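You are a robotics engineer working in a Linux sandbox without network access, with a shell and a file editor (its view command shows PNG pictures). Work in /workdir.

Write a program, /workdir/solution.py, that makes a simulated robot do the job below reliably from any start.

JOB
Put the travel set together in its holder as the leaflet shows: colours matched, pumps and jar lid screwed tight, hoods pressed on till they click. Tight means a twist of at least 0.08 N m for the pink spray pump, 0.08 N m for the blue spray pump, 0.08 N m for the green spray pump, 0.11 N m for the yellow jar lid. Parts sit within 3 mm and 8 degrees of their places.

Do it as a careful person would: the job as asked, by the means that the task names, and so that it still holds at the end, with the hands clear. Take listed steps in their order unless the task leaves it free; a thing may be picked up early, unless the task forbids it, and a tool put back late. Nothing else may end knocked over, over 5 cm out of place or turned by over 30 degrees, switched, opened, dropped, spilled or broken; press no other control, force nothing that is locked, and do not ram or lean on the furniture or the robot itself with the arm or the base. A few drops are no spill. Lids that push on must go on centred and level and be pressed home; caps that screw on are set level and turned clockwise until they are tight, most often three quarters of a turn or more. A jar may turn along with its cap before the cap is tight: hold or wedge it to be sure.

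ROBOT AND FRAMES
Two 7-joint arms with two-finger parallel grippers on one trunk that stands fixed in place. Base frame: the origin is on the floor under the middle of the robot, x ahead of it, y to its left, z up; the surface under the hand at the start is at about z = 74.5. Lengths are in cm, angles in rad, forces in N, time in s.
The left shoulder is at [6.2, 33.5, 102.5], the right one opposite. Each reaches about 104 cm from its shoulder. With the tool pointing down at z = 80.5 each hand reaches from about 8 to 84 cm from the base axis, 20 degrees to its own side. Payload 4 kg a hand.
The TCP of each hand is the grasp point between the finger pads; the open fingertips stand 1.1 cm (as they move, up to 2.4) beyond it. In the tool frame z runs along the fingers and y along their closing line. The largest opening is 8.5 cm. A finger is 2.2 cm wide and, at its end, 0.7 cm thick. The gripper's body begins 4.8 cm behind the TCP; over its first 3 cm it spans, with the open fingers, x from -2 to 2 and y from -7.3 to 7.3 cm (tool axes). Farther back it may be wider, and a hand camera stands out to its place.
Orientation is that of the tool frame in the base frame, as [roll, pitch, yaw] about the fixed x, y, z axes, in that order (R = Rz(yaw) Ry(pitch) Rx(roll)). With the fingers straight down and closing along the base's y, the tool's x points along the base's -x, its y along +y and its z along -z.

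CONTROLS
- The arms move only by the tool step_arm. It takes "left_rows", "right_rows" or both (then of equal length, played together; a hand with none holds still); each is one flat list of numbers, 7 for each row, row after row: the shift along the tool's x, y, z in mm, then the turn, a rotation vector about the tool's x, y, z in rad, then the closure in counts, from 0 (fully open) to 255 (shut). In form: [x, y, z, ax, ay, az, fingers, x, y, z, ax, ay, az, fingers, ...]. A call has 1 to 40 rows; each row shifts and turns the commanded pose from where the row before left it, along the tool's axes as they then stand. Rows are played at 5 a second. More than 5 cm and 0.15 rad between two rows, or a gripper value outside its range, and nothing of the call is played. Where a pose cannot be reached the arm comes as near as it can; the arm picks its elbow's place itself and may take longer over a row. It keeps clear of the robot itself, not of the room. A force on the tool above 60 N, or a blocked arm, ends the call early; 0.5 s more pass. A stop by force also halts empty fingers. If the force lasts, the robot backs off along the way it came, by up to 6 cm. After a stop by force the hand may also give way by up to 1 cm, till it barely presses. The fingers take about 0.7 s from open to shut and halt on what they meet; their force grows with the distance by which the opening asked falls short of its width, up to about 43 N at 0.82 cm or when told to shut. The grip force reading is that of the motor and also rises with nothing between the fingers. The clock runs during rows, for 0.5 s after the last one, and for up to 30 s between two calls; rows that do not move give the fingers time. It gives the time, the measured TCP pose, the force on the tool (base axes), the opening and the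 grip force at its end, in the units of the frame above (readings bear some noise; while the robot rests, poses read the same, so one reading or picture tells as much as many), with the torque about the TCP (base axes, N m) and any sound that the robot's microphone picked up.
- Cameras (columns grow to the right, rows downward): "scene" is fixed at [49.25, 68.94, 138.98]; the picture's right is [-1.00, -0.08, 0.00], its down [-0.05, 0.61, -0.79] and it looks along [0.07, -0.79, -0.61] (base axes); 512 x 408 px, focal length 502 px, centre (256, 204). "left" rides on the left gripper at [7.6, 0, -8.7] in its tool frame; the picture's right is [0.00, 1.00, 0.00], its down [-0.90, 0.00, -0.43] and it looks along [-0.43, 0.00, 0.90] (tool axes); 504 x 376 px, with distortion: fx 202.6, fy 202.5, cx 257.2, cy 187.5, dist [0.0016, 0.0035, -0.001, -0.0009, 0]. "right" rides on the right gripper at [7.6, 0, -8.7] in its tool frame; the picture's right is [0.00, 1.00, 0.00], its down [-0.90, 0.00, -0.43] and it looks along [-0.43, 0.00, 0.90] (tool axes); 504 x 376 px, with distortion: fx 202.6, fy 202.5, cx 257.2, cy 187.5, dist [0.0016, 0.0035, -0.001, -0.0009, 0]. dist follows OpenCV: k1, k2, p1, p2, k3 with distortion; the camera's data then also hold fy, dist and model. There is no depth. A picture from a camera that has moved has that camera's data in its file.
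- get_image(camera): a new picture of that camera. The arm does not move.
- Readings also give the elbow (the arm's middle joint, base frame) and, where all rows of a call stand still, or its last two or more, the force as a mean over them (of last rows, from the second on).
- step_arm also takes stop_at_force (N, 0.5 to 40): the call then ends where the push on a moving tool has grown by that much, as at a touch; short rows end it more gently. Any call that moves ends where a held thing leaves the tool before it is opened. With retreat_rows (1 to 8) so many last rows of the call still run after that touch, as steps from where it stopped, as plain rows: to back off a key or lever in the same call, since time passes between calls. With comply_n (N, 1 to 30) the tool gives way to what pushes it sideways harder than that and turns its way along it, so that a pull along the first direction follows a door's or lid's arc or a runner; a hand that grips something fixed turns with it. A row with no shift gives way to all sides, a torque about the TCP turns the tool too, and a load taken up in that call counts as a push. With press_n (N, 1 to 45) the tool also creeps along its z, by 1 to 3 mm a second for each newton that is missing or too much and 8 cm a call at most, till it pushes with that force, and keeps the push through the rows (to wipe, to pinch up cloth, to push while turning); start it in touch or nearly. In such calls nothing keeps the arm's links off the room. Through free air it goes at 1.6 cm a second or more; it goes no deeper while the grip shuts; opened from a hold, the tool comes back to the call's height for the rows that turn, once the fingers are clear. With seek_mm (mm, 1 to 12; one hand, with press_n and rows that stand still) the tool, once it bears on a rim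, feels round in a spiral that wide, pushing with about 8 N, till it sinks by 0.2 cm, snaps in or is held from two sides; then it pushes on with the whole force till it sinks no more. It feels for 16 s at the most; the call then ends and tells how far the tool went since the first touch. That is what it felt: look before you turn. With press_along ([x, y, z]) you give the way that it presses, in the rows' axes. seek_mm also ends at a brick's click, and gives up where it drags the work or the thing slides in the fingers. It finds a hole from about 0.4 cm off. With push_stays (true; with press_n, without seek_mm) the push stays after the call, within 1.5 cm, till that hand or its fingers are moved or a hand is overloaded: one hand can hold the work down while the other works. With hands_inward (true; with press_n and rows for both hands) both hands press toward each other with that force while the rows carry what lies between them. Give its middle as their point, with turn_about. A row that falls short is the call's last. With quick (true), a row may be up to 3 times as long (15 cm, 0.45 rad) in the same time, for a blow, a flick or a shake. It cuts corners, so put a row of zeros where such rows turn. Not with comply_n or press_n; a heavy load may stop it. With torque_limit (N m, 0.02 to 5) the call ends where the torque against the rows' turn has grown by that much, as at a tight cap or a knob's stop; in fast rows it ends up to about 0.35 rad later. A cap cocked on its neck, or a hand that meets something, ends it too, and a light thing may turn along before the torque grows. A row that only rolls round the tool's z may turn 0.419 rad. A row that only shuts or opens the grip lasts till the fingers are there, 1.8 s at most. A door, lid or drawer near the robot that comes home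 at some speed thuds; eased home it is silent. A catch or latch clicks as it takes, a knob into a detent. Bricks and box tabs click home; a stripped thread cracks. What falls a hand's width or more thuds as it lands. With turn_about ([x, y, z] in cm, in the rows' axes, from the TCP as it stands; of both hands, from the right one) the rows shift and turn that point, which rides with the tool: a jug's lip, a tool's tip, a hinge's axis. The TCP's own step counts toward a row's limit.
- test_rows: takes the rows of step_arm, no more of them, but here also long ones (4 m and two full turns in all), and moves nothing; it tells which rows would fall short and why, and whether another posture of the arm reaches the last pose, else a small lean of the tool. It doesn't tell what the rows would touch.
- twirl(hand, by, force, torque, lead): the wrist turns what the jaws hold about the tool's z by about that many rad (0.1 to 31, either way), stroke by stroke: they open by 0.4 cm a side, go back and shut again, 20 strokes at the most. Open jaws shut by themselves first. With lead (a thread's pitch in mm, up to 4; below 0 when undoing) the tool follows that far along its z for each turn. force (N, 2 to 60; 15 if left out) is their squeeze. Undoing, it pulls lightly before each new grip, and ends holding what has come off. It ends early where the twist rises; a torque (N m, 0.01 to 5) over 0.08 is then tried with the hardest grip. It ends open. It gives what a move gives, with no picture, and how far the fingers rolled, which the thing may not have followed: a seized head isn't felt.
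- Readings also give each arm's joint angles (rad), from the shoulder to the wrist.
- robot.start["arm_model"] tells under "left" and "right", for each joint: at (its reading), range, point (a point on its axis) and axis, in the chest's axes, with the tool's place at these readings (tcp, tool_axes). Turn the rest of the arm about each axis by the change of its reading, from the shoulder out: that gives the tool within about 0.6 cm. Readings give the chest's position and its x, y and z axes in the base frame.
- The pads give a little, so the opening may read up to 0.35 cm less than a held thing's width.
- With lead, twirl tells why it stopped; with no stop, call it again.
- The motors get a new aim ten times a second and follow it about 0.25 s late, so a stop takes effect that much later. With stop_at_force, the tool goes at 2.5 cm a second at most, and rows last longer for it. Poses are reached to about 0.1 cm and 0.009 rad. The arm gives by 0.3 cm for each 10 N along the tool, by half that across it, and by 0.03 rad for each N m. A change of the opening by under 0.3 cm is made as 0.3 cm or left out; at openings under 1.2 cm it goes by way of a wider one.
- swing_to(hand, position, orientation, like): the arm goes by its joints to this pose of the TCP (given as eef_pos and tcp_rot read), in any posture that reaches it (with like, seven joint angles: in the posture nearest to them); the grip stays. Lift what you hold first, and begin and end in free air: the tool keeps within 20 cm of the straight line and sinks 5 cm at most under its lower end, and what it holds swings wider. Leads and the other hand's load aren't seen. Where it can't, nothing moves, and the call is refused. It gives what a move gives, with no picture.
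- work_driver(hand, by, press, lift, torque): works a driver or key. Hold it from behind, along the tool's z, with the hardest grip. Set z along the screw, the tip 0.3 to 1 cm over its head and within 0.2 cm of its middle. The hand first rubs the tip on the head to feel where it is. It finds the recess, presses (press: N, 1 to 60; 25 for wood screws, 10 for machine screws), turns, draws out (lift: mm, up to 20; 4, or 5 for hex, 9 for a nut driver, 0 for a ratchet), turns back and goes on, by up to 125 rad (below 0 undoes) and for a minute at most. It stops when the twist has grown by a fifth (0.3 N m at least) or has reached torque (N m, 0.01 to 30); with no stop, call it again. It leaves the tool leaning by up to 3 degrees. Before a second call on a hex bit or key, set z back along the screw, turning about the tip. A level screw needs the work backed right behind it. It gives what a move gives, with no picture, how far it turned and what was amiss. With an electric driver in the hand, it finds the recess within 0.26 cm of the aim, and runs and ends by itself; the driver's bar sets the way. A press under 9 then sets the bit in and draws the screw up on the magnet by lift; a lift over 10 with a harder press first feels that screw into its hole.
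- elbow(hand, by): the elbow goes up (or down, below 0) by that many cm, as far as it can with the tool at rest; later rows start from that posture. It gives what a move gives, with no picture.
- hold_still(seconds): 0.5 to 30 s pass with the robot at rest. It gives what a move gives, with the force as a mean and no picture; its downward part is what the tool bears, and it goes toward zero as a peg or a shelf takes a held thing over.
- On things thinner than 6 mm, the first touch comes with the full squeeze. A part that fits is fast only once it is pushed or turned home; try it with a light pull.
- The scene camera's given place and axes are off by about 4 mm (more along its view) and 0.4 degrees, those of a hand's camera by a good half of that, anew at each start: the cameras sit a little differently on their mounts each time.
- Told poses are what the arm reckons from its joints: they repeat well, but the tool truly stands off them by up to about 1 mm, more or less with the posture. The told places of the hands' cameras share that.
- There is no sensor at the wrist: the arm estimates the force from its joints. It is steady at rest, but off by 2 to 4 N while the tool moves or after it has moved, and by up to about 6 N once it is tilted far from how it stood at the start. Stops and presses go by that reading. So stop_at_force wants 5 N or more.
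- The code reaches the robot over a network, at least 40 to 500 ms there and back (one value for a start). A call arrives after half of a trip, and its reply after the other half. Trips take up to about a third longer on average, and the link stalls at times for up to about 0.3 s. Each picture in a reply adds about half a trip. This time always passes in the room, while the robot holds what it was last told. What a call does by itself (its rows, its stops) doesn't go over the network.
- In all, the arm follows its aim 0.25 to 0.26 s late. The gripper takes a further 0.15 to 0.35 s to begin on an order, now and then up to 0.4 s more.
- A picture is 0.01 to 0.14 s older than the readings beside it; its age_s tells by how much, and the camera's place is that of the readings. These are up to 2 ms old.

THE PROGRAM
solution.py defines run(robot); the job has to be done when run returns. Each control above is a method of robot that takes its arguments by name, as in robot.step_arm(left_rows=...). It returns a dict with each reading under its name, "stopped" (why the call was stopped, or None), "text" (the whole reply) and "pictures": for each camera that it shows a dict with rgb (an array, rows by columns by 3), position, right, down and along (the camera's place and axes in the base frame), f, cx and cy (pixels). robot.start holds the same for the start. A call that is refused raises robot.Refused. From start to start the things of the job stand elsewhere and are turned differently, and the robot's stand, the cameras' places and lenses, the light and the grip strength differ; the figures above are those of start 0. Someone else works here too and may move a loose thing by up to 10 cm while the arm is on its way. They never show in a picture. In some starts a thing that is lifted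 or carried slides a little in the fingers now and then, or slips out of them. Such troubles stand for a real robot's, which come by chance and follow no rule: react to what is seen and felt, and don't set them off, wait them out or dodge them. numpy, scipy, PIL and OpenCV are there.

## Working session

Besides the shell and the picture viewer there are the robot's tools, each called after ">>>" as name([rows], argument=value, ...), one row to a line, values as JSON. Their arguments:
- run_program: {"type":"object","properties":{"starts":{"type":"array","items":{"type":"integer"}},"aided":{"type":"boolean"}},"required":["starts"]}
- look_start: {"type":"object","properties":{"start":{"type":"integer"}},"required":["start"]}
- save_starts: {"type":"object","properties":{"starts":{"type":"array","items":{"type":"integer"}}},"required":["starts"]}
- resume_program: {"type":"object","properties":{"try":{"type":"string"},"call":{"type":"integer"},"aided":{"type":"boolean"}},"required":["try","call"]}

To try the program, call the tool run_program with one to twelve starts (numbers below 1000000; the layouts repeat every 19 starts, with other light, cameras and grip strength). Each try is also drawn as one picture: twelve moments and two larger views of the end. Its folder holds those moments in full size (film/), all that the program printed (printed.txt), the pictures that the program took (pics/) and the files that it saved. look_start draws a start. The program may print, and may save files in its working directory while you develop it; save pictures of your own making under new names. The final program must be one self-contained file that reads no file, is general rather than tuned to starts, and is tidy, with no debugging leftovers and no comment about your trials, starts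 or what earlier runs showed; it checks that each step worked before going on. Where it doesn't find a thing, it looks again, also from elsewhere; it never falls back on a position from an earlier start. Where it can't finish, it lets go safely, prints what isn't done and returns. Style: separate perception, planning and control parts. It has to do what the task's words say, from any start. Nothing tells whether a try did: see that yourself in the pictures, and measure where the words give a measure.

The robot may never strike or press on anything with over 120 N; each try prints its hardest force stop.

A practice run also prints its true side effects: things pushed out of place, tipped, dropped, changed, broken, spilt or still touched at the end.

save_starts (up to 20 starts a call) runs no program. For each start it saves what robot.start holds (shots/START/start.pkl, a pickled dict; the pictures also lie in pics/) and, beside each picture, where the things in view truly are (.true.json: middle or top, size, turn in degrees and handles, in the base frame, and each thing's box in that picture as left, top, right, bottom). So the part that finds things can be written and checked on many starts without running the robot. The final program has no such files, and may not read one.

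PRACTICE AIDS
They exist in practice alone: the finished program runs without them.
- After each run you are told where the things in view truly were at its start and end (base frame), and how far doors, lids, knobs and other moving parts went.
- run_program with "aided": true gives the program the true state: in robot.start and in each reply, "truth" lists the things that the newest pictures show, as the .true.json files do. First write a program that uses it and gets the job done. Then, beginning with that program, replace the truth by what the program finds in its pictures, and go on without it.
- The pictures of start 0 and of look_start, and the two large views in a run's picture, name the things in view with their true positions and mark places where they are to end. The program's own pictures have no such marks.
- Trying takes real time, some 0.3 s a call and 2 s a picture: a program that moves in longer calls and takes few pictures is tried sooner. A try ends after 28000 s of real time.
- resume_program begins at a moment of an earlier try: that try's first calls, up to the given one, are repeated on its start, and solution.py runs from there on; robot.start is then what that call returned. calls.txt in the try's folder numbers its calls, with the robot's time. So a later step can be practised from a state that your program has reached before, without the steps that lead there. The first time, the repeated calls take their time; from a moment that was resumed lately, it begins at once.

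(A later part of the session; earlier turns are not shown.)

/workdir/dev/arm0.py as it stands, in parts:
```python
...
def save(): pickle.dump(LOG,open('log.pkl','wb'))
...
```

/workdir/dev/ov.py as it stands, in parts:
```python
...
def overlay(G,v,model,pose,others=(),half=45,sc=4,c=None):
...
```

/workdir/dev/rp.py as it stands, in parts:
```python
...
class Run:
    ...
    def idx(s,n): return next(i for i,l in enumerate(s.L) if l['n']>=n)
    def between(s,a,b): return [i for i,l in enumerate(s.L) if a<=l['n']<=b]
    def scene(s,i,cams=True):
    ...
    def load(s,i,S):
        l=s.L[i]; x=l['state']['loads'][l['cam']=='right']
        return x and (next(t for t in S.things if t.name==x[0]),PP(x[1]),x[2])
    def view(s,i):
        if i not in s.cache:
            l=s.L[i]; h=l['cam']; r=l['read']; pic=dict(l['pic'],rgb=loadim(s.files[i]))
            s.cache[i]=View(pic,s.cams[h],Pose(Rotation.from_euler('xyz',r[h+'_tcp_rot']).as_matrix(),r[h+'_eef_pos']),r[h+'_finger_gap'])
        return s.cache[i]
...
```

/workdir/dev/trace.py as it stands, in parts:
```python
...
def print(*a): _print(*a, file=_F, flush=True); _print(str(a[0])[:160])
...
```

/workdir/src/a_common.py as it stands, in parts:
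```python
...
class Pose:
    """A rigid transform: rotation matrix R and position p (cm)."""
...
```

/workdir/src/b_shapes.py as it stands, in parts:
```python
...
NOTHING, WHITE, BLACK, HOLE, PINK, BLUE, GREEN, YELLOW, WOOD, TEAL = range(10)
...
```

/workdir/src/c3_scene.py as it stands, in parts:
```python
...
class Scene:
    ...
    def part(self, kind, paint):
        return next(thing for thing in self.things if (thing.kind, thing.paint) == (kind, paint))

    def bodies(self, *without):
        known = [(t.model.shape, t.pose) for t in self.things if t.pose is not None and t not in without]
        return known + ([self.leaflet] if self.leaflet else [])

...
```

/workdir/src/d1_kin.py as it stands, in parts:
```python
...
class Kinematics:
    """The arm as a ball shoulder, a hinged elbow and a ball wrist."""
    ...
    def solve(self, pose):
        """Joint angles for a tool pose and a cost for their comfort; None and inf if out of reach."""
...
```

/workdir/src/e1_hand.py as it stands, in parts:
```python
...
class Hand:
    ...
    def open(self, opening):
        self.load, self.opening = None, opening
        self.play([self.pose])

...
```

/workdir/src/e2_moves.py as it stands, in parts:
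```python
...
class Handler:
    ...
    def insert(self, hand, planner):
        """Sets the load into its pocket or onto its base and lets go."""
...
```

```bash
cd /workdir; ls runs/020_start17 runs/020_start17/film; cat dev/x1.py | head -30; cat dev/mk.sh; F='s/np.float64//g; s/array//g'; grep -v twist runs/020_start9/trace.txt | sed "$F" | cut -c1-200 | awk '/== green pump/{f=1} f' | head -22
```

```text
runs/020_start17:
calls.txt
film
film.png
log.pkl
pics
printed.txt
solution.py
trace.txt

runs/020_start17/film:
00_0s.png
01_46s.png
02_105s.png
03_226s.png
04_350s.png
05_543s.png
06_798s.png
07_983s.png
08_1209s.png
09_1578s.png
10_1944s.png
11_2282s.png

import pickle
np.set_printoptions(suppress=True, linewidth=220, precision=2)
def run(robot):
    rd = dict(robot.start); F = open('out.txt', 'w')
    def mk(side):
        h = Hand.__new__(Hand); h.robot, h.side, h.readings, h.opening, h.load, h.sounds = robot, side, rd, 8.5, None, ''; return h
    def truth():
        r = robot.get_image(camera='scene'); T = {t['name']: t for t in r['truth']}
        r = robot.get_image(camera=h.side); T.update({t['name']: t for t in r['truth']}); return T
    h = mk('left'); end = rd['clock'] > 1700
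    if not end: h = mk('right')
    T = truth()
    cap, base, w = ('yellow jar lid', 'yellow travel jar', 4.14) if end else ('green spray pump', 'green travel bottle', 2.52)
    c = np.array([33.8, -11.6, 78.45 + 0.6]) if end else np.array([33.9, -5.3, 82.2 + 0.6])
    tool = Pose(pointing_down(0.0 if not end else np.pi), c + Z * fingertip(w))
    if end: tool = Pose(pointing_down(-np.pi / 2), tool.p)
    up = tool.shifted(12 * Z)
    if not end: h.follow([h.pose.shifted(Z * 3)])
    robot.swing_to(hand=h.side, position=up.p.tolist(), orientation=Rotation.from_matrix(up.R).as_euler('xyz').tolist()); h.call('hold_still', seconds=0.5)
    h.opening = w + 0.9; h.follow([up]); h.approach(tool.shifted(2 * Z)); h.settle(tool.shifted(2 * Z)); h.approach(tool); h.shut_on(w)
    def log(tag):
        r = h.call('hold_still', seconds=0.5); T = truth()
        print(tag, 'hand %.1f' % np.degrees(h.pose.yaw), 'T', h.reading('torque')[2], 'Fz', h.reading('force')[2], 'grip', h.reading('gripper_force'), [T.get(n, {}).get('yaw') for n in (cap, base, 'travel set holder')], h.sounds, file=F, flush=True)
    log('start')
    h.press(15, 4); log('pressed')
    for sign, n in ((1, 12), (-1, 16)):
        for k in range(n):
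            h.play([h.pose.rolled(sign * 0.05), h.pose.rolled(sign * 0.05)], press_n=15, push_stays=True); log('%+d' % (sign * (k + 1)))
#!/bin/bash
# usage: mk.sh [suffix files]
cd /workdir; python - "$@" <<'P'
import glob,sys
open('solution.py','w').write('\n\n'.join(open(f).read() for f in sorted(glob.glob('src/*.py'))+sys.argv[1:]))
P
python -c "import ast;ast.parse(open('/workdir/solution.py').read())"; wc -l solution.py
 769.8 #518 == green pump 0.0
 780.2 #527   located [ 57.85 -36.58  76.56] [ 0.75 -0.66 -0.  ] err [1 1 0] tilt 90/90
 780.2 #527   plan None
 780.2 #527   NUDGE ('right', ([ 57.59, -36.61,  80.19]), 'tilt 0 yaw 4', ([-1.46,  1.9 ,  0.  ]))
 785.6 #530     drift green pump (([ 0.02, -0.36, -0.03]), ([0. , 0. , 0.7])) err [1 1 0] tilt 90/90
 796.5 #536     touch True left [0.06 0.02 1.02] F [0.9, -1.1, 0.5]
 810.0 #547   located [ 57.79 -36.6   76.56] [ 0.74 -0.67 -0.  ] err [1 1 0] tilt 90/90
 810.0 #547   plan None
 810.0 #547   NUDGE ('right', ([ 57.68, -36.47,  80.15]), 'tilt 0 yaw 4', ([-1.46, -1.9 ,  0.  ]))
 816.6 #550     drift green pump (([-0.01, -0.05, -0.04]), ([0. , 0. , 0.3])) err [1 1 0] tilt 90/90
 827.5 #556     touch True left [-0.02  0.04  1.04] F [-0.6, 0.1, 0.4]
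 841.7 #567   located [ 56.61 -37.97  76.56] [ 0.74 -0.67 -0.  ] err [1 2 0] tilt 90/90
 841.7 #567   plan None
 841.7 #567   NUDGE ('right', ([ 56.38, -37.96,  80.17]), 'tilt 0 yaw -19', ([-0.31, -2.38,  0.  ]))
 847.7 #570     drift green pump (([-0.27, -0.21,  0.  ]), ([-0. , -0. ,  0.1])) err [1 1 0] tilt 90/90
 858.5 #576     touch True left [0.   0.07 1.03] F [0.7, 0.7, -0.3]
 872.5 #587   located [ 55.98 -38.72  76.56] [ 0.8 -0.6  0. ] err [1 1 1] tilt 90/88
 872.5 #587   plan None
 872.5 #587   NUDGE ('right', ([ 55.91, -38.53,  80.17]), 'tilt 0 yaw -146', ([ 0.31, -2.38,  0.  ]))
 881.0 #590     drift green pump (([ 0.02, -0.06, -0.06]), ([-0. , -0. ,  0.3])) err [1 1 1] tilt 90/88
 892.0 #596     touch True left [ 0.06 -0.03  1.03] F [-0.2, -1.9, 1.0]
 897.7 #598   !! setback no grip takes the green pump to its place ['_run_code', '<module>', 'run', 'run', 'assemble', 'advance', 'bring']
```

View /workdir/runs/020_start17/film.png

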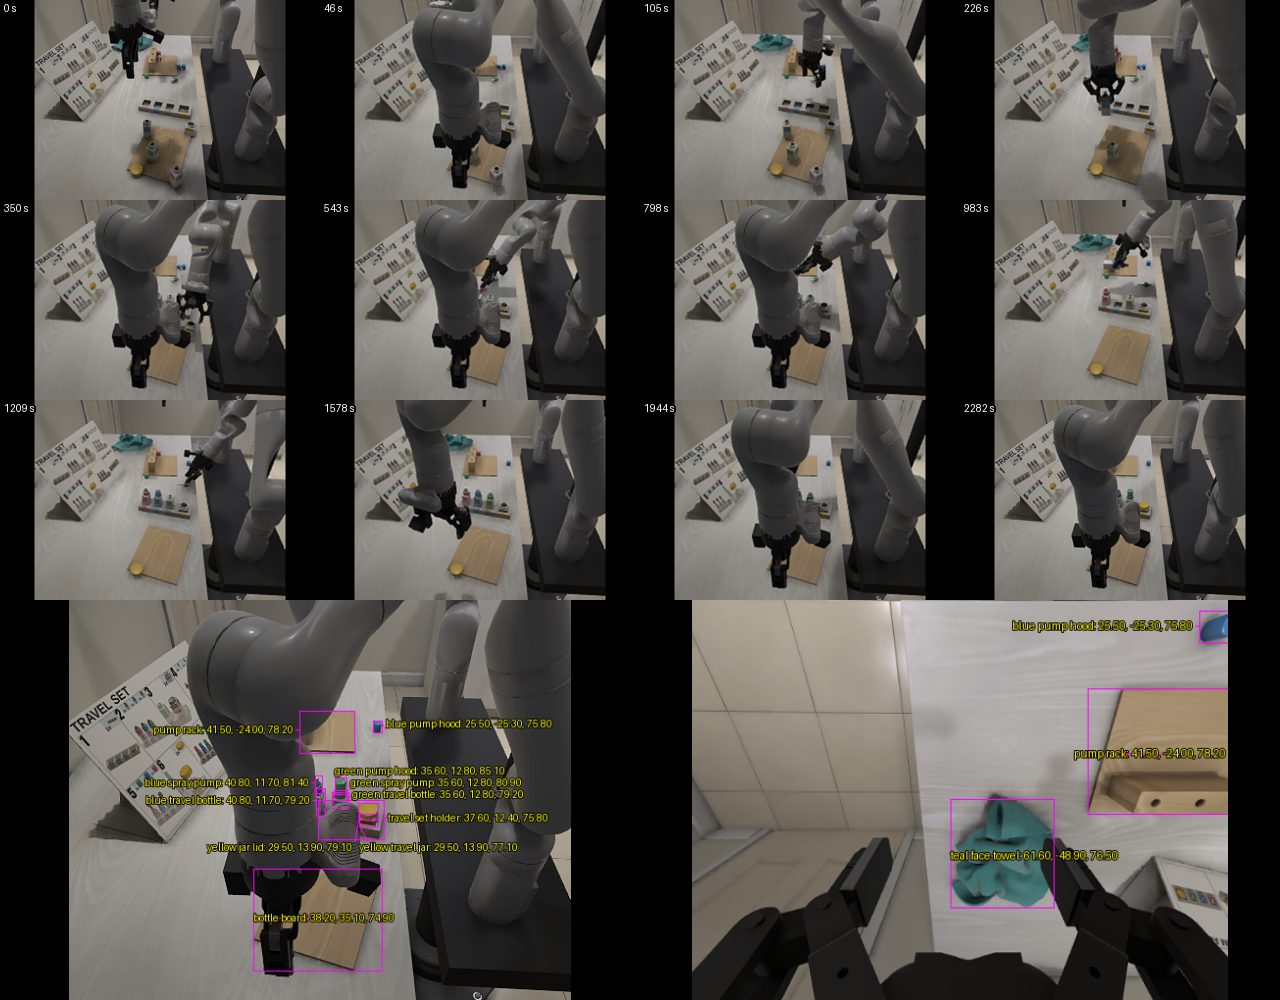

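```bash
cd /workdir; F='s/np.float64//g; s/array//g'; grep -v twist runs/020_start9/trace.txt | sed "$F" | cut -c1-200 | awk '/== green pump 0.6/{f=1} f' | head -12; cat > tmp/a.py <<'E'
import sys; sys.path.insert(0,'/workdir/dev')
from rp import *
from PIL import Image
R=Run('020_start9'); ims=[]
for i in R.between(519,530):
    S=R.scene(R.idx(530)); v=R.view(i); t=S.part('pump',GREEN)
    ims.append(overlay(G,v,t.model,t.pose,S.bodies(t),90,1.4))
R=Run('020_start17')
for i in R.between(245,256):
    S=R.scene(R.idx(256)); v=R.view(i); t=S.part('pump',PINK)
    ims.append(overlay(G,v,t.model,t.pose,S.bodies(t),90,1.4))
Image.fromarray(np.vstack([np.hstack(ims[:4]),np.hstack(ims[4:8])])).save('tmp/a.png')
E
python3 tmp/a.py
```

```text
1100.1 #723 == green pump 0.6
1109.6 #732   located [ 56.05 -38.86  76.56] [ 0.83 -0.56 -0.  ] err [1 1 0] tilt 90/90
1109.6 #732   plan ('right', (5.8), 'w2.5+1.2', 'tilt 15 yaw -34', 'RELAY')
1115.0 #735     drift green pump (([ 0.06,  0.21, -0.01]), ([ 0. ,  0. , -0.5])) err [1 1 0] tilt 90/90
1119.3 #737     drift green pump (([-0.31,  0.08,  0.07]), ([ 0. ,  0. , -0.6])) err [0 1 0] tilt 90/90
1128.0 #744     in hand None pred err [0 0 0] tilt 90/90 fit 
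1135.1 #747     in hand None pred err [0 0 0] tilt 90/90 fit 
1145.6 #750     touch True left [0.02 0.12 1.21] F [-1.5, -0.9, 0.2]
1156.4 #761   located [ 59.92 -14.92  75.76] [-1.  0. -0.] err [1 1 0] tilt 90/90
1156.4 #761   plan ('right', (9.0), 'w2.5+1.9', 'tilt 30 yaw -0', '')
1161.6 #764     drift green pump (([-0.31, -0.09, -0.02]), ([-0. ,  0. ,  0.2])) err [1 1 0] tilt 90/90
1166.3 #766     drift green pump (([-0.59, -0.34, -0.07]), ([-0. ,  0. ,  0.1])) err [0 0 0] tilt 90/90
```

View /workdir/tmp/a.png

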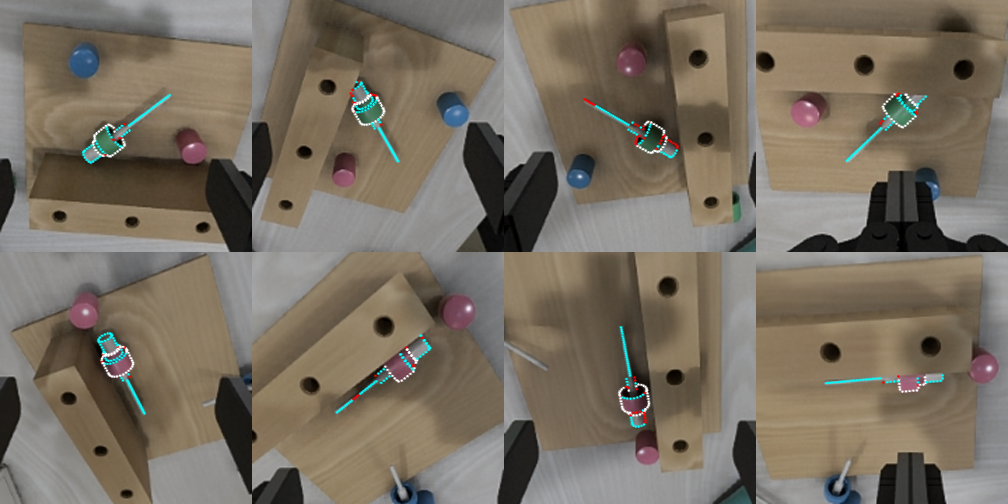

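```bash
cd /workdir; cp solution.py tmp/solution_020.py; cat > solution.py <<'E'
def run(robot):
    for k, v in robot.start.items():
        if k not in ('pictures', 'truth', 'text', 'arm_model') and not k.startswith(('left', 'chest')): print(k, str(v)[:200])
E
```

```text
(no output)
```

>>> resume_program(try="020_start17", call=523, aided=true)

```text
start 17: the program ran to its end; ended at 908 s after 0 calls; force stops 0; side effects: tv green pump is still touched; picture: runs/021_start17/film.png
truly, at the start (base frame, cm): travel set holder middle [37.5, 12.5, 75.8], turned 169.0 degrees; pink travel bottle middle [32.8, 47.2, 79.5], turned -143.0 degrees; blue travel bottle middle [43.9, 28.2, 79.5], turned -85.0 degrees; green travel bottle middle [41.0, 38.5, 79.5], turned 154.0 degrees; yellow travel jar middle [27.0, 24.9, 77.1], turned -14.0 degrees; pink spray pump middle [42.6, -26.4, 76.6], turned 1.0 degrees; pink pump hood middle [43.2, -34.3, 76.6], turned -16.0 degrees; blue spray pump middle [32.9, -21.3, 77.3], turned -148.0 degrees; blue pump hood middle [28.4, -21.2, 75.8], turned 143.0 degrees; green spray pump middle [31.4, -11.0, 75.8], turned -140.0 degrees; green pump hood middle [48.5, -11.7, 75.8], turned -83.0 degrees; yellow jar lid middle [46.2, 43.8, 75.9], turned 100.0 degrees; pump rack middle [41.5, -24.0, 78.2], turned -90.0 degrees; bottle board middle [38.2, 35.1, 74.9], turned -105.0 degrees; travel set leaflet middle [76.0, -1.1, 87.8], turned -105.0 degrees
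truly, at the end (base frame, cm): travel set holder middle [37.5, 12.5, 75.8], turned 169.0 degrees; pink travel bottle middle [46.1, 10.8, 79.2], turned -103.0 degrees; blue travel bottle middle [43.8, -1.0, 76.1], turned 180.0 degrees; green travel bottle middle [35.5, 12.9, 79.2], turned 79.0 degrees; yellow travel jar middle [29.3, 14.0, 77.1], turned 79.0 degrees; pink spray pump middle [46.1, 10.8, 80.9], turned 27.0 degrees; pink pump hood middle [43.2, -34.3, 76.6], turned -16.0 degrees; blue spray pump middle [41.6, -1.0, 76.1], turned -90.0 degrees; green spray pump middle [35.4, 12.8, 86.5], turned 159.0 degrees; green pump hood middle [48.5, -11.7, 75.8], turned -83.0 degrees; yellow jar lid middle [46.2, 43.8, 75.9], turned 100.0 degrees; bottle board middle [38.2, 35.1, 74.9], turned -105.0 degrees; pump rack middle [41.5, -24.0, 78.2], turned -90.0 degrees; travel set leaflet middle [76.0, -1.1, 87.8], turned -105.0 degrees
stopped None
clock 907.9
right_eef_pos [33.8, 13.41, 89.8]
right_tcp_rot [-3.138, -1.044, -0.38]
right_force [-1.0, -1.3, -1.9]
right_torque [-0.25, -0.28, 0.1]
right_finger_gap 2.56
right_gripper_force 40.3
right_joint angles [1.618, 0.939, 0.183, 1.414, 0.866, 1.328, -2.321]
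right_elbow [4.9, 1.01, 127.2]
right joints allow a turn about the tool's z of [0.0, -0.524]
```

```bash
cd /workdir; cat > solution.py <<'E'
import numpy as np
from scipy.spatial.transform import Rotation
def run(robot):
    t = robot.start['text']; print(t[:500]); 
    R = Rotation.from_euler('xyz', robot.start['right_tcp_rot']).as_matrix()
    def down(cm, n): return [float(v) for v in (*(R.T @ [0, 0, -cm * 10 / n]), 0, 0, 0, 255)] * n
    print(robot.test_rows(right_rows=down(5, 2))['text'][:400])
    r = robot.hold_still(seconds=2); print(r['right_eef_pos'], r['right_joint angles'])
    print(robot.test_rows(right_rows=down(-5, 2))['text'][:400])
    for by in (5, -5):
        try:
            r = robot.elbow(hand='right', by=by); print(r['text'][:200], r['right_eef_pos'], r['right_joint angles'], r['right_elbow'])
        except robot.Refused as e: print(e)
E
cat src/d1_kin.py
```

```text
# ======================================================================== planning: reach

class Kinematics:
    """The arm as a ball shoulder, a hinged elbow and a ball wrist."""

    SWIVELS = np.radians(np.arange(-70, 71, 5))

    def __init__(self, model, chest):
        points, axes = chest.apply(model["point"]), np.array(model["axis"]) @ chest.R.T
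        self.limits = np.array(model["range"])
        self.shoulder = points[1]
        self.outward = np.sign(self.shoulder[1])
        self.upper = np.linalg.norm(points[3] - points[1])
        self.fore = np.linalg.norm(points[5] - points[3])
        self.hand = np.linalg.norm(chest.apply(model["tcp"]) - points[5])
        self.signs, R = np.ones(7), np.eye(3)
        for i, reading in enumerate(model["at"]):
            own = Y if i % 2 else Z
            self.signs[i] = np.sign(axes[i] @ (R @ own))
            R = R @ rot(own * self.signs[i] * reading)
        self.mount = R.T @ chest.R @ np.array(model["tool_axes"]).T

    def forward(self, joints):
        R, p = np.eye(3), self.shoulder.copy()
        for i, length in enumerate((0, self.upper, 0, self.fore, 0, self.hand, 0)):
            R = R @ rot((Y if i % 2 else Z) * self.signs[i] * joints[i])
            p += length * R[:, 2]
        return Pose(R @ self.mount, p)

    def drawn_in(self, pose, least, most):
        """The pose moved level till the wrist is between these distances from the shoulder."""
        reach = pose.p - self.hand * pose.axis - self.shoulder
        span = np.clip(np.linalg.norm(reach), least, most)
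        level = reach * (1, 1, 0)
        return pose.shifted(unit(level) * np.sqrt(max(span ** 2 - reach[2] ** 2, 0)) - level)

    def span(self, pose):
        return float(np.linalg.norm(pose.p - self.hand * pose.axis - self.shoulder))

    def roll_between(self, start, end):
        """How far the tool rolls about its own z while the joints go straight from start to end."""
        turns = [self.forward(joints).R for joints in np.linspace(start, end, 20)]
        return sum(rotvec(a.T @ b)[2] for a, b in zip(turns, turns[1:]))

    def solve(self, pose):
        """Joint angles for a tool pose and a cost for their comfort; None and inf if out of reach."""
        wrist = pose.p - self.hand * pose.axis
        span = np.linalg.norm(wrist - self.shoulder)
        if not 27.0 < span < self.upper + self.fore - 1.0:
            return None, np.inf
        line = (wrist - self.shoulder) / span
        up = unit(Z - line * line[2])
        out = np.cross(up, line) * self.outward
        along = (self.upper ** 2 - self.fore ** 2 + span ** 2) / (2 * span)
        radial = np.outer(np.cos(self.SWIVELS), up) + np.outer(np.sin(self.SWIVELS), out)
        upper = unit(along * line + np.sqrt(self.upper ** 2 - along ** 2) * radial)
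        fore = unit(span * line - self.upper * upper)
        hand = np.broadcast_to(pose.axis, fore.shape)
        hinges = [unit(np.cross(a, b)) for a, b in ((Z, upper), (upper, fore), (fore, hand))]
        flange_y = (pose.R @ self.mount.T)[:, 1]

        def twist(a, b, about):
            return np.arctan2((np.cross(a, b) * about).sum(-1), (a * b).sum(-1))

        def bend(a, b):
            return np.arccos(np.clip((a * b).sum(-1), -1, 1))

        joints = self.signs * np.column_stack([
            twist(Y, hinges[0], Z), bend(Z, upper), twist(hinges[0], hinges[1], upper),
            bend(upper, fore), twist(hinges[1], hinges[2], fore), bend(fore, hand),
            twist(hinges[2], flange_y, hand)])
        behind = np.abs(joints[:, 0]) > np.pi / 2
        joints[behind, 1] *= -1
        for i in (0, 2):
            joints[behind, i] -= np.pi * np.sign(joints[behind, i])
        margin = np.minimum(joints - self.limits[:, 0], self.limits[:, 1] - joints)[:, 3:]
        cost = 2 * (self.SWIVELS - 0.15) ** 2 + (10 * np.maximum(0.4 - margin, 0) ** 2).sum(1)
        cost += 0.1 * max(span - (self.upper + self.fore - 4), 0) ** 2
        valid = (margin.min(1) > 0.08) & (joints[:, 5] > 0.2)
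        if not valid.any():
            return None, np.inf
        best = np.argmin(np.where(valid, cost, np.inf))
        return joints[best], float(cost[best])
```

>>> resume_program(try="020_start17", call=523, aided=true)

```text
start 17: the program ran to its end; ended at 914 s after 5 calls; force stops 0; side effects: tv green pump is still touched; picture: runs/022_start17/film.png
truly, at the start (base frame, cm): travel set holder middle [37.5, 12.5, 75.8], turned 169.0 degrees; pink travel bottle middle [32.8, 47.2, 79.5], turned -143.0 degrees; blue travel bottle middle [43.9, 28.2, 79.5], turned -85.0 degrees; green travel bottle middle [41.0, 38.5, 79.5], turned 154.0 degrees; yellow travel jar middle [27.0, 24.9, 77.1], turned -14.0 degrees; pink spray pump middle [42.6, -26.4, 76.6], turned 1.0 degrees; pink pump hood middle [43.2, -34.3, 76.6], turned -16.0 degrees; blue spray pump middle [32.9, -21.3, 77.3], turned -148.0 degrees; blue pump hood middle [28.4, -21.2, 75.8], turned 143.0 degrees; green spray pump middle [31.4, -11.0, 75.8], turned -140.0 degrees; green pump hood middle [48.5, -11.7, 75.8], turned -83.0 degrees; yellow jar lid middle [46.2, 43.8, 75.9], turned 100.0 degrees; pump rack middle [41.5, -24.0, 78.2], turned -90.0 degrees; bottle board middle [38.2, 35.1, 74.9], turned -105.0 degrees; travel set leaflet middle [76.0, -1.1, 87.8], turned -105.0 degrees
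truly, at the end (base frame, cm): travel set holder middle [37.5, 12.5, 75.8], turned 169.0 degrees; pink travel bottle middle [46.1, 10.8, 79.2], turned -103.0 degrees; blue travel bottle middle [43.8, -1.0, 76.1], turned 180.0 degrees; green travel bottle middle [35.5, 12.9, 79.2], turned 79.0 degrees; yellow travel jar middle [29.3, 14.0, 77.1], turned 79.0 degrees; pink spray pump middle [46.1, 10.8, 80.9], turned 27.0 degrees; pink pump hood middle [43.2, -34.3, 76.6], turned -16.0 degrees; blue spray pump middle [41.6, -1.0, 76.1], turned -90.0 degrees; green spray pump middle [35.4, 12.8, 86.5], turned 159.0 degrees; green pump hood middle [48.5, -11.7, 75.8], turned -83.0 degrees; yellow jar lid middle [46.2, 43.8, 75.9], turned 100.0 degrees; bottle board middle [38.2, 35.1, 74.9], turned -105.0 degrees; pump rack middle [41.5, -24.0, 78.2], turned -90.0 degrees; travel set leaflet middle [76.0, -1.1, 87.8], turned -105.0 degrees
clock: 907.9
left_eef_pos: [41.03, 55.99, 99.46]
left_tcp_rot: [3.136, -0.003, 3.14]
left_force: [0.1, -2.3, 1.6]
left_torque: [0.23, 0.1, 0.0]
left_finger_gap: 8.51
left_gripper_force: 0.1
left_joint angles: [-0.033, 0.361, 0.756, 1.676, -0.258, 1.208, -2.29]
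left_elbow: [21.29, 34.19, 141.69]
right_eef_pos: [33.8, 13.41, 89.8]
right_tcp_rot: [-3.138, -1.044, -0.38]
right_force: [-1.0, -1.3, -1.9]
right_torque: [-0.25, -0.28, 0.1]
right_finger_gap: 2.56
right_gripper_force: 40.3
right_joint ang
right hand would fall short: row 1, 2 (row 1: the arm would meet the other arm; short by 2.5 cm and 0.0 rad; no clear posture reaches the last pose from here; it does with the tool turned by [0.122, -0.052, 0.227] rad about the base axes)
[33.8, 13.41, 89.8] [1.618, 0.939, 0.183, 1.414, 0.866, 1.328, -2.321]
every row is in reach
clock: 912.3
left_eef_pos: [41.03, 55.99, 99.46]
left_tcp_rot: [3.136, -0.003, 3.14]
left_force: [0.1, -2.3, 1.6]
left_torque: [0.23, 0.1, 0.01]
left_finger_gap: 8.51
left_gripper_force: 0.1
left_join [33.8, 13.41, 89.8] [1.618, 0.939, 0.183, 1.414, 0.866, 1.328, -2.321] [4.9, 1.01, 127.2]
clock: 913.4
left_eef_pos: [41.03, 55.99, 99.46]
left_tcp_rot: [3.136, -0.003, 3.14]
left_force: [0.1, -2.4, 1.7]
left_torque: [0.24, 0.1, 0.0]
left_finger_gap: 8.51
left_gripper_force: 0.1
left_joint [33.8, 13.41, 89.8] [1.618, 0.939, 0.183, 1.414, 0.866, 1.328, -2.321] [4.9, 1.01, 127.2]
```

```bash
cd /workdir; cp tmp/solution_020.py solution.py; cat > tmp/a.py <<'E'
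import sys; sys.path.insert(0,'/workdir/dev')
from rp import *
st=pickle.load(open('shots/0/start.pkl','rb'))
chest=Pose(np.array(st['chest axes']).T,st['chest position'])
K={h:Kinematics(st['arm_model'][h],chest) for h in('left','right')}
print(K['left'].limits.T,K['right'].limits.T,K['left'].shoulder,K['left'].upper,K['left'].fore,K['left'].hand)
rows=[]
for f in glob.glob('runs/0[12]*/log.pkl'):
    try: L,_=pickle.load(open(f,'rb'))
    except Exception: continue
    for l in L:
        h=l['cam']; r=l['read']; P=Pose(Rotation.from_euler('xyz',r[h+'_tcp_rot']).as_matrix(),r[h+'_eef_pos'])
        w=P.p-K[h].hand*P.axis; o=K[h].outward
        rows.append((w[0],w[1]*o,w[2],np.linalg.norm(w-K[h].shoulder*(1,-1,1)),r[h+'_joint angles'][0]*o,r[h+'_elbow'][1]*o,f[5:16],l['n'],l['stack'][-5]))
for key in (0,3):
    rows.sort(key=lambda r:r[key]); print()
    for r in rows[:14]: print(np.array(r[:6]),r[6:])
rows.sort(key=lambda r:-abs(r[4])); print()
for r in rows[:8]: print(np.array(r[:6]),r[6:])
R=Run('020_start7'); i=R.idx(555); r=R.L[i]['read']; print(r['right_eef_pos'],r['right_joint angles'],r['right_elbow'],K['right'].solve(R.view(i).tool))
E
python3 tmp/a.py; grep -h "out of reach\|fall short" runs/0[12]*/trace.txt | sed 's/.*(row [0-9]*: //' | cut -c1-60 | sed 's/; short.*//' | sort | uniq -c; grep -c SWING runs/020*/trace.txt
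```

```text
[[-3.05 -2.2  -3.05  0.03 -3.05 -2.04 -3.05]
 [ 3.05  2.2   3.05  2.53  3.05  2.04  3.05]] [[-3.05 -2.2  -3.05  0.03 -3.05 -2.04 -3.05]
 [ 3.05  2.2   3.05  2.53  3.05  2.04  3.05]] [  6.16  33.5  102.49] 42.07586236564616 31.44439943441935 30.95001453957888
      3 joint 1 at its end (1 is at the shoulder)
      1 joint 1, 7 at its end (1 is at the shoulder)
      1 joint 1, 7 at its end (1 is at the shoulder); shor'}
     12 joint 5, 7 at its end (1 is at the shoulder)
      6 joint 6, 7 at its end (1 is at the shoulder)
      9 joint 7 at its end (1 is at the shoulder)
      1 the arm would meet the other arm
      1 the arm would meet the robot's body
runs/020_start10/trace.txt:0
runs/020_start17/trace.txt:0
runs/020_start2/trace.txt:0
runs/020_start3/trace.txt:0
runs/020_start6/trace.txt:0
runs/020_start7/trace.txt:1
runs/020_start8/trace.txt:1
runs/020_start9/trace.txt:0Traceback (most recent call last):
  File "/workdir/tmp/a.py", line 12, in <module>
    h=l['cam']; r=l['read']; P=Pose(Rotation.from_euler('xyz',r[h+'_tcp_rot']).as_matrix(),r[h+'_eef_pos'])
      ~^^^^^^^
TypeError: string indices must be integers, not 'str'
```

```bash
cd /workdir; sed -i "s#runs/0\[12\]\*/log.pkl#runs/0[12][06789]*/log.pkl#; s/    for l in L:/    for l in L if isinstance(L,list) else ():/" tmp/a.py; python3 tmp/a.py 2>&1 | cut -c1-200; F='s/np.float64//g; s/array//g'; grep -B6 -A4 "SWING\|robot's body" runs/0[12]*/trace.txt | grep -v twist| sed "$F" | cut -c6-210 | grep "SWING\|body\|plan\|located" | tail -20
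```

```text
[[-3.05 -2.2  -3.05  0.03 -3.05 -2.04 -3.05]
 [ 3.05  2.2   3.05  2.53  3.05  2.04  3.05]] [[-3.05 -2.2  -3.05  0.03 -3.05 -2.04 -3.05]
 [ 3.05  2.2   3.05  2.53  3.05  2.04  3.05]] [  6.16  33.5  102.49] 42.07586236564616 31.44439943441935 30.95001453957888

[  5.4   -2.84 111.55  31.98   1.68  12.3 ] ('018_start4/', 474, 'insert')
[  5.59  -2.94 107.94  31.05   1.67   9.02] ('018_start4/', 476, 'deliver')
[  7.36   2.96 105.5   36.54  -1.85   7.81] ('020_start8/', 328, 'bring')
[  7.91   2.9  105.56  36.51  -1.83   7.69] ('020_start8/', 286, 'bring')
[  7.94  -3.06 105.65  30.66   1.72   6.59] ('020_start8/', 239, 'bring')
[  7.97 -16.33 107.87  18.02  -1.43   3.5 ] ('018_start4/', 338, 'deliver')
[  8.     3.36 105.67  36.98  -1.27   8.9 ] ('020_start8/', 265, 'bring')
[  8.08   2.97 105.56  36.59  -1.65   8.1 ] ('020_start8/', 307, 'bring')
[  8.17  -3.38 105.74  30.36   1.7    6.59] ('020_start8/', 218, 'bring')
[  8.3  -16.56 111.53  19.26  -1.42   5.42] ('018_start4/', 336, 'insert')
[  8.83 -23.22 107.93  11.86  -1.62   0.09] ('020_start17', 519, 'deliver')
[  8.98 -23.36 111.76  13.97  -1.64   1.6 ] ('020_start17', 517, 'insert')
[  9.52 -22.84 109.42  13.16   1.57   0.99] ('020_start17', 567, 'set_down')
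[  9.75 -21.14 109.7   14.76   1.56   1.91] ('020_start17', 571, 'set_down')

[  8.83 -23.22 107.93  11.86  -1.62   0.09] ('020_start17', 519, 'deliver')
[ 10.07 -21.17 104.58  13.02  -1.56  -0.48] ('018_start4/', 680, 'deliver')
[  9.52 -22.84 109.42  13.16   1.57   0.99] ('020_start17', 567, 'set_down')
[ 10.15 -21.48 107.73  13.63  -1.55   0.88] ('018_start4/', 678, 'insert')
[  8.98 -23.36 111.76  13.97  -1.64   1.6 ] ('020_start17', 517, 'insert')
[  9.75 -21.14 109.7   14.76   1.56   1.91] ('020_start17', 571, 'set_down')
[  7.97 -16.33 107.87  18.02  -1.43   3.5 ] ('018_start4/', 338, 'deliver')
[ 21.64 -25.15 107.77  18.23  -1.56  -2.91] ('018_start5/', 827, 'deliver')
[ 21.85 -24.63 107.6   18.74   1.5   -2.1 ] ('018_start1/', 260, 'bring')
[  8.3  -16.56 111.53  19.26  -1.42   5.42] ('018_start4/', 336, 'insert')
[ 21.92 -25.6  111.48  19.66  -1.56  -2.  ] ('018_start5/', 825, 'insert')
[ 14.3  -17.68 111.64  20.02   1.66   3.5 ] ('018_start5/', 637, 'insert')
[ 18.16 -20.19 111.73  20.05  -1.62   1.51] ('018_start5/', 484, 'insert')
[ 18.14 -18.04 107.81  20.15  -1.59   0.89] ('018_start5/', 530, 'deliver')

[ 55.66   7.36 131.44  70.29  -3.06  34.7 ] ('017_start0/', 2075, 'survey')
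[ 34.63   2.99 129.21  53.33  -3.06  34.2 ] ('017_start0/', 4309, 'survey')
[ 35.48   3.1  128.6   53.56  -3.06  34.39] ('017_start0/', 2072, 'survey')
[ 37.04   3.03 129.28  54.83   3.06  34.5 ] ('017_start0/', 3345, 'survey')
[ 37.5    2.98 131.53  56.07  -3.06  34.11] ('017_start0/', 2965, 'survey')
[ 54.92   7.46 132.09  70.1   -3.06  34.5 ] ('017_start0/', 4312, 'survey')
[ 25.36  28.71 128.84  70.24   3.06  30.5 ] ('017_start0/', 2528, 'survey')
[ 25.44  28.75 128.76  70.18  -3.06  30.51] ('017_start0/', 2017, 'survey')
[27.33, -26.73, 90.73] [2.978, -0.6, 1.785, 2.311, 0.812, 1.388, 0.009] [29.2, -35.5, 137.52] (array([ 0.4 ,  0.29, -0.58,  2.28,  0.57,  1.1 ,  0.38]), 0.22062550014164745)
018_start4/trace.txt: 310.4 #175     SWING [ 39.41  -1.04 107.5 ] tilt 0 yaw 37 [ 1.82 -0.5   1.36  1.78  0.45  1.74 -0.13]
018_start4/trace.txt- 350.5 #202   located [38.15 42.62 76.11] [-0.99 -0.1   0.  ] err [0 1 0] tilt 90/90
018_start4/trace.txt- 350.5 #202   plan ('left', (5.0), 'w3.2+1.9', 'tilt 0 yaw 6', 'RELAY')
020_start7/trace.txt- 900.2 #574   plan ('right', (5.6), 'w2.5+1.2', 'tilt 15 yaw 8', 'RELAY')
020_start7/trace.txt: 924.6 #589     SWING [ 35.53   0.83 107.5 ] tilt 16 yaw -2 [ 1.27 -0.64  1.05  1.91  0.59  1.33 -0.17]
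020_start7/trace.txt- 955.4 #606   located [35.99  0.89 75.76] [-1. -0. -0.] err [0 0 0] tilt 90/90
020_start7/trace.txt- 955.4 #606   plan ('right', (7.4), 'w2.5+1.9', 'tilt 30 yaw 0', '')
020_start8/trace.txt- 390.7 #257   located [36.84 -2.92 76.1 ] [-1.   -0.01  0.  ] err [0 1 0] tilt 90/90
020_start8/trace.txt- 390.7 #257   plan ('right', (10.9), 'w3.2+1.9', 'tilt 60 yaw 1', '')
020_start8/trace.txt: 398.9 #260     test_rows {'right hand would fall short': "row 10 (row 10: the arm would meet the robot's body; short by 0.5 cm and 0.052 rad; another posture of the arm"}
020_start8/trace.txt: 400.6 #262     SWING [ 34.83  -2.94 107.5 ] tilt 60 yaw 1 [-0.21  0.27  0.5   1.48 -0.12  1.43 -2.43]
```

```bash
cd /workdir; grep -h "step_arm {\|swing_to {\|elbow {" runs/0[12]*/trace.txt | grep -v "heard" | sed "s/^[^{]*{//; s/[0-9][0-9.]*/N/g" | cut -c1-110 | sort | uniq -c | sort -rn | head -20;  grep "leant" runs/0[12]*/trace.txt | cut -c6-130 | head -30
```

```text
     12 'left hand out of reach, approached as far as t': 'row N (row N: joint N, N at its end (N is at the shoulder);
      2 'the left forearm leant on something, up to N N': ''}
      1 'stopped in row N (left hand)': 'the held thing left the tool; the commanded pose is now the measured one'}
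      1 'right hand out of reach, approached as far as ': 'row N (row N: joint N at its end (N is at the shoulder); sh
      1 'left hand out of reach, approached as far as t': 'row N (row N: the arm would meet the other arm; short by N 
020_start8/trace.txt: 217.8 #139     step_arm {'the left forearm leant on something, up to 4 N': ''}
020_start8/trace.txt: 219.2 #140     step_arm {'the left forearm leant on something, up to 5 N': ''}
```

```bash
cd /workdir; cat > tmp/a.py <<'E'
import sys; sys.path.insert(0,'/workdir/dev')
from rp import *
st=pickle.load(open('shots/0/start.pkl','rb'))
chest=Pose(np.array(st['chest axes']).T,st['chest position'])
K={h:Kinematics(st['arm_model'][h],chest) for h in('left','right')}
R=Run('020_start8')
for n in (136,138,145):
    i=R.idx(n); r=R.L[i]['read']; P=R.view(i).tool; print(P.p,P.axis,'wrist',P.p-31*P.axis,r['left_joint angles'],r['left_elbow'],K['left'].solve(P))
rows=[]
for f in glob.glob('runs/0[12][0789]*/log.pkl'):
    L,_=pickle.load(open(f,'rb'))
    for l in L if isinstance(L,list) else ():
        h=l['cam']; r=l['read']; P=Pose(Rotation.from_euler('xyz',r[h+'_tcp_rot']).as_matrix(),r[h+'_eef_pos'])
        w=P.p-K[h].hand*P.axis; o=K[h].outward
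        if w[0]<20 and w[2]<106: rows.append((w[0],w[1]*o,w[2],*(np.array(r[h+'_elbow'])*(1,o,1)),f[5:16],l['n'],l['stack'][-5]))
rows.sort(key=lambda r:r[2]+r[0])
for r in rows[:24]: print(np.array(r[:6]).round(0),r[6:])
E
python3 tmp/a.py; ls runs/020_start8/film
```

```text
[38.53  9.18 90.42] [ 0.63  0.32 -0.71] wrist [ 19.    -0.85 112.3 ] [1.838, 0.651, 0.915, 2.126, 0.52, 0.602, -1.95] [-0.1, 7.79, 135.72] (array([ 0.96,  0.53, -0.34,  2.09,  1.11,  1.12, -2.56]), 0.001203728837681945)
[38.51  9.12 80.51] [ 0.63  0.32 -0.71] wrist [ 19.03  -0.76 102.5 ] [1.63, 0.836, 0.609, 2.166, 0.867, 0.454, -2.47] [4.8, 1.5, 130.41] (array([ 1.3 ,  0.76,  0.13,  2.14,  1.18,  0.76, -2.77]), 0.24218698180209808)
[38.58  9.18 90.69] [ 0.63  0.31 -0.71] wrist [ 18.98  -0.46 112.68] [1.604, 0.529, 0.553, 2.128, 0.822, 0.737, -2.243] [5.9, 11.48, 138.6] (array([ 0.95,  0.52, -0.35,  2.1 ,  1.12,  1.11, -2.55]), 0.001203728837681945)
00_0s.png
01_39s.png
02_96s.png
03_176s.png
04_276s.png
05_391s.png
06_604s.png
07_829s.png
08_1020s.png
09_1198s.png
10_1476s.png
11_1684s.pngTraceback (most recent call last):
  File "/workdir/tmp/a.py", line 11, in <module>
    L,_=pickle.load(open(f,'rb'))
    ^^^
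ValueError: not enough values to unpack (expected 2, got 1)
```

```bash
cd /workdir; cat > tmp/a.py <<'E'
import sys; sys.path.insert(0,'/workdir/dev')
from rp import *
rows=[]
for f in glob.glob('runs/0[12][089]*/log.pkl'):
    L=pickle.load(open(f,'rb'))
    if not isinstance(L,tuple): continue
    for l in L[0]:
        h=l['cam']; r=l['read']; P=Pose(Rotation.from_euler('xyz',r[h+'_tcp_rot']).as_matrix(),r[h+'_eef_pos'])
        w=P.p-31*P.axis; o=1 if h=='left' else -1; e=np.array(r[h+'_elbow'])
        seg=np.linspace(e,w,20); d=np.hypot(seg[:,0],seg[:,1]).min()
        rows.append((d,w[0],w[1]*o,w[2],*(e*(1,o,1)),f[5:16],l['n'],l['stack'][-5]))
rows.sort(key=lambda r:r[0])
for r in rows[:30]: print(np.array(r[:7]).round(0),r[7:])
print(len(rows),[sum(r[0]<k for r in rows) for k in (8,12,16,20)])
E
python3 tmp/a.py; python3 -c "
from PIL import Image
a=Image.open('/workdir/runs/020_start8/film/05_391s.png'); print(a.size); a.resize((a.width*2,a.height*2)).save('/workdir/tmp/a.png')"
```

```text
[  4.  31. -12. 122.   4.   2. 130.] ('020_start17', 244, 'look_around')
[  5.   9. -23. 112.   4.   2. 130.] ('020_start17', 517, 'insert')
[  5.   9. -23. 108.   5.   0. 129.] ('020_start17', 519, 'deliver')
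[  5.  19.  -1. 103.   5.   2. 130.] ('020_start8/', 138, 'bring')
[  5.  17. -18. 112.   4.   2. 131.] ('018_start5/', 781, 'insert')
[  5.  14. -18. 112.   4.   4. 132.] ('018_start5/', 637, 'insert')
[  5.   5.  -3. 112.   4.  12. 139.] ('018_start4/', 474, 'insert')
[  5.   6.  -3. 108.   4.   9. 137.] ('018_start4/', 476, 'deliver')
[  5.  18. -20. 112.   5.   2. 130.] ('018_start5/', 484, 'insert')
[  6.   8.  -3. 106.   3.   7. 135.] ('020_start8/', 239, 'bring')
[  6.   8.  -3. 106.   3.   7. 135.] ('020_start8/', 218, 'bring')
[  6.  18. -18. 108.   6.   1. 130.] ('018_start5/', 530, 'deliver')
[  6.  23.   1. 108.   4.   4. 133.] ('020_start17', 327, 'bring')
[  6.  33.  -7. 121.   5.   3. 132.] ('018_start4/', 759, 'look_around')
[  6.  35. -12. 122.   6.  -2. 126.] ('020_start17', 1319, 'insert')
[  6.  18. -19. 112.   6.   2. 131.] ('018_start5/', 528, 'insert')
[  6.  14.  -3. 113.  -2.  10. 137.] ('020_start8/', 115, 'bring')
[  6.   7.   3. 106.  -1.   8. 136.] ('020_start8/', 328, 'bring')
[  7.   8.   3. 106.  -0.   8. 136.] ('020_start8/', 286, 'bring')
[  7.  16. -16. 112.   5.   4. 133.] ('018_start5/', 298, 'insert')
[  7.   9. -23. 109.   7.   1. 130.] ('020_start17', 567, 'set_down')
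[  7.  26.   6. 109.   6.   4. 133.] ('020_start17', 426, 'bring')
[  7.  36. -13. 120.   6.  -3. 125.] ('020_start17', 1321, 'deliver')
[  7.  10. -21. 105.   7.  -0. 128.] ('018_start4/', 680, 'deliver')
[  7.  37.  -8. 121.   5.  -4. 122.] ('018_start5/', 246, 'look_around')
[  7.  18.  -2. 112.   0.   8. 136.] ('018_start3/', 297, 'insert')
[  7.  19.  -1. 112.  -0.   8. 136.] ('020_start8/', 136, 'bring')
[  7.  10. -21. 110.   7.   2. 131.] ('020_start17', 571, 'set_down')
[  7.  22. -26. 112.   7.  -2. 126.] ('018_start5/', 825, 'insert')
[  7.  38.   3. 121.   7.   1. 129.] ('020_start8/', 209, 'look_around')
2594 [np.int64(40), np.int64(80), np.int64(118), np.int64(210)]
(640, 400)
```

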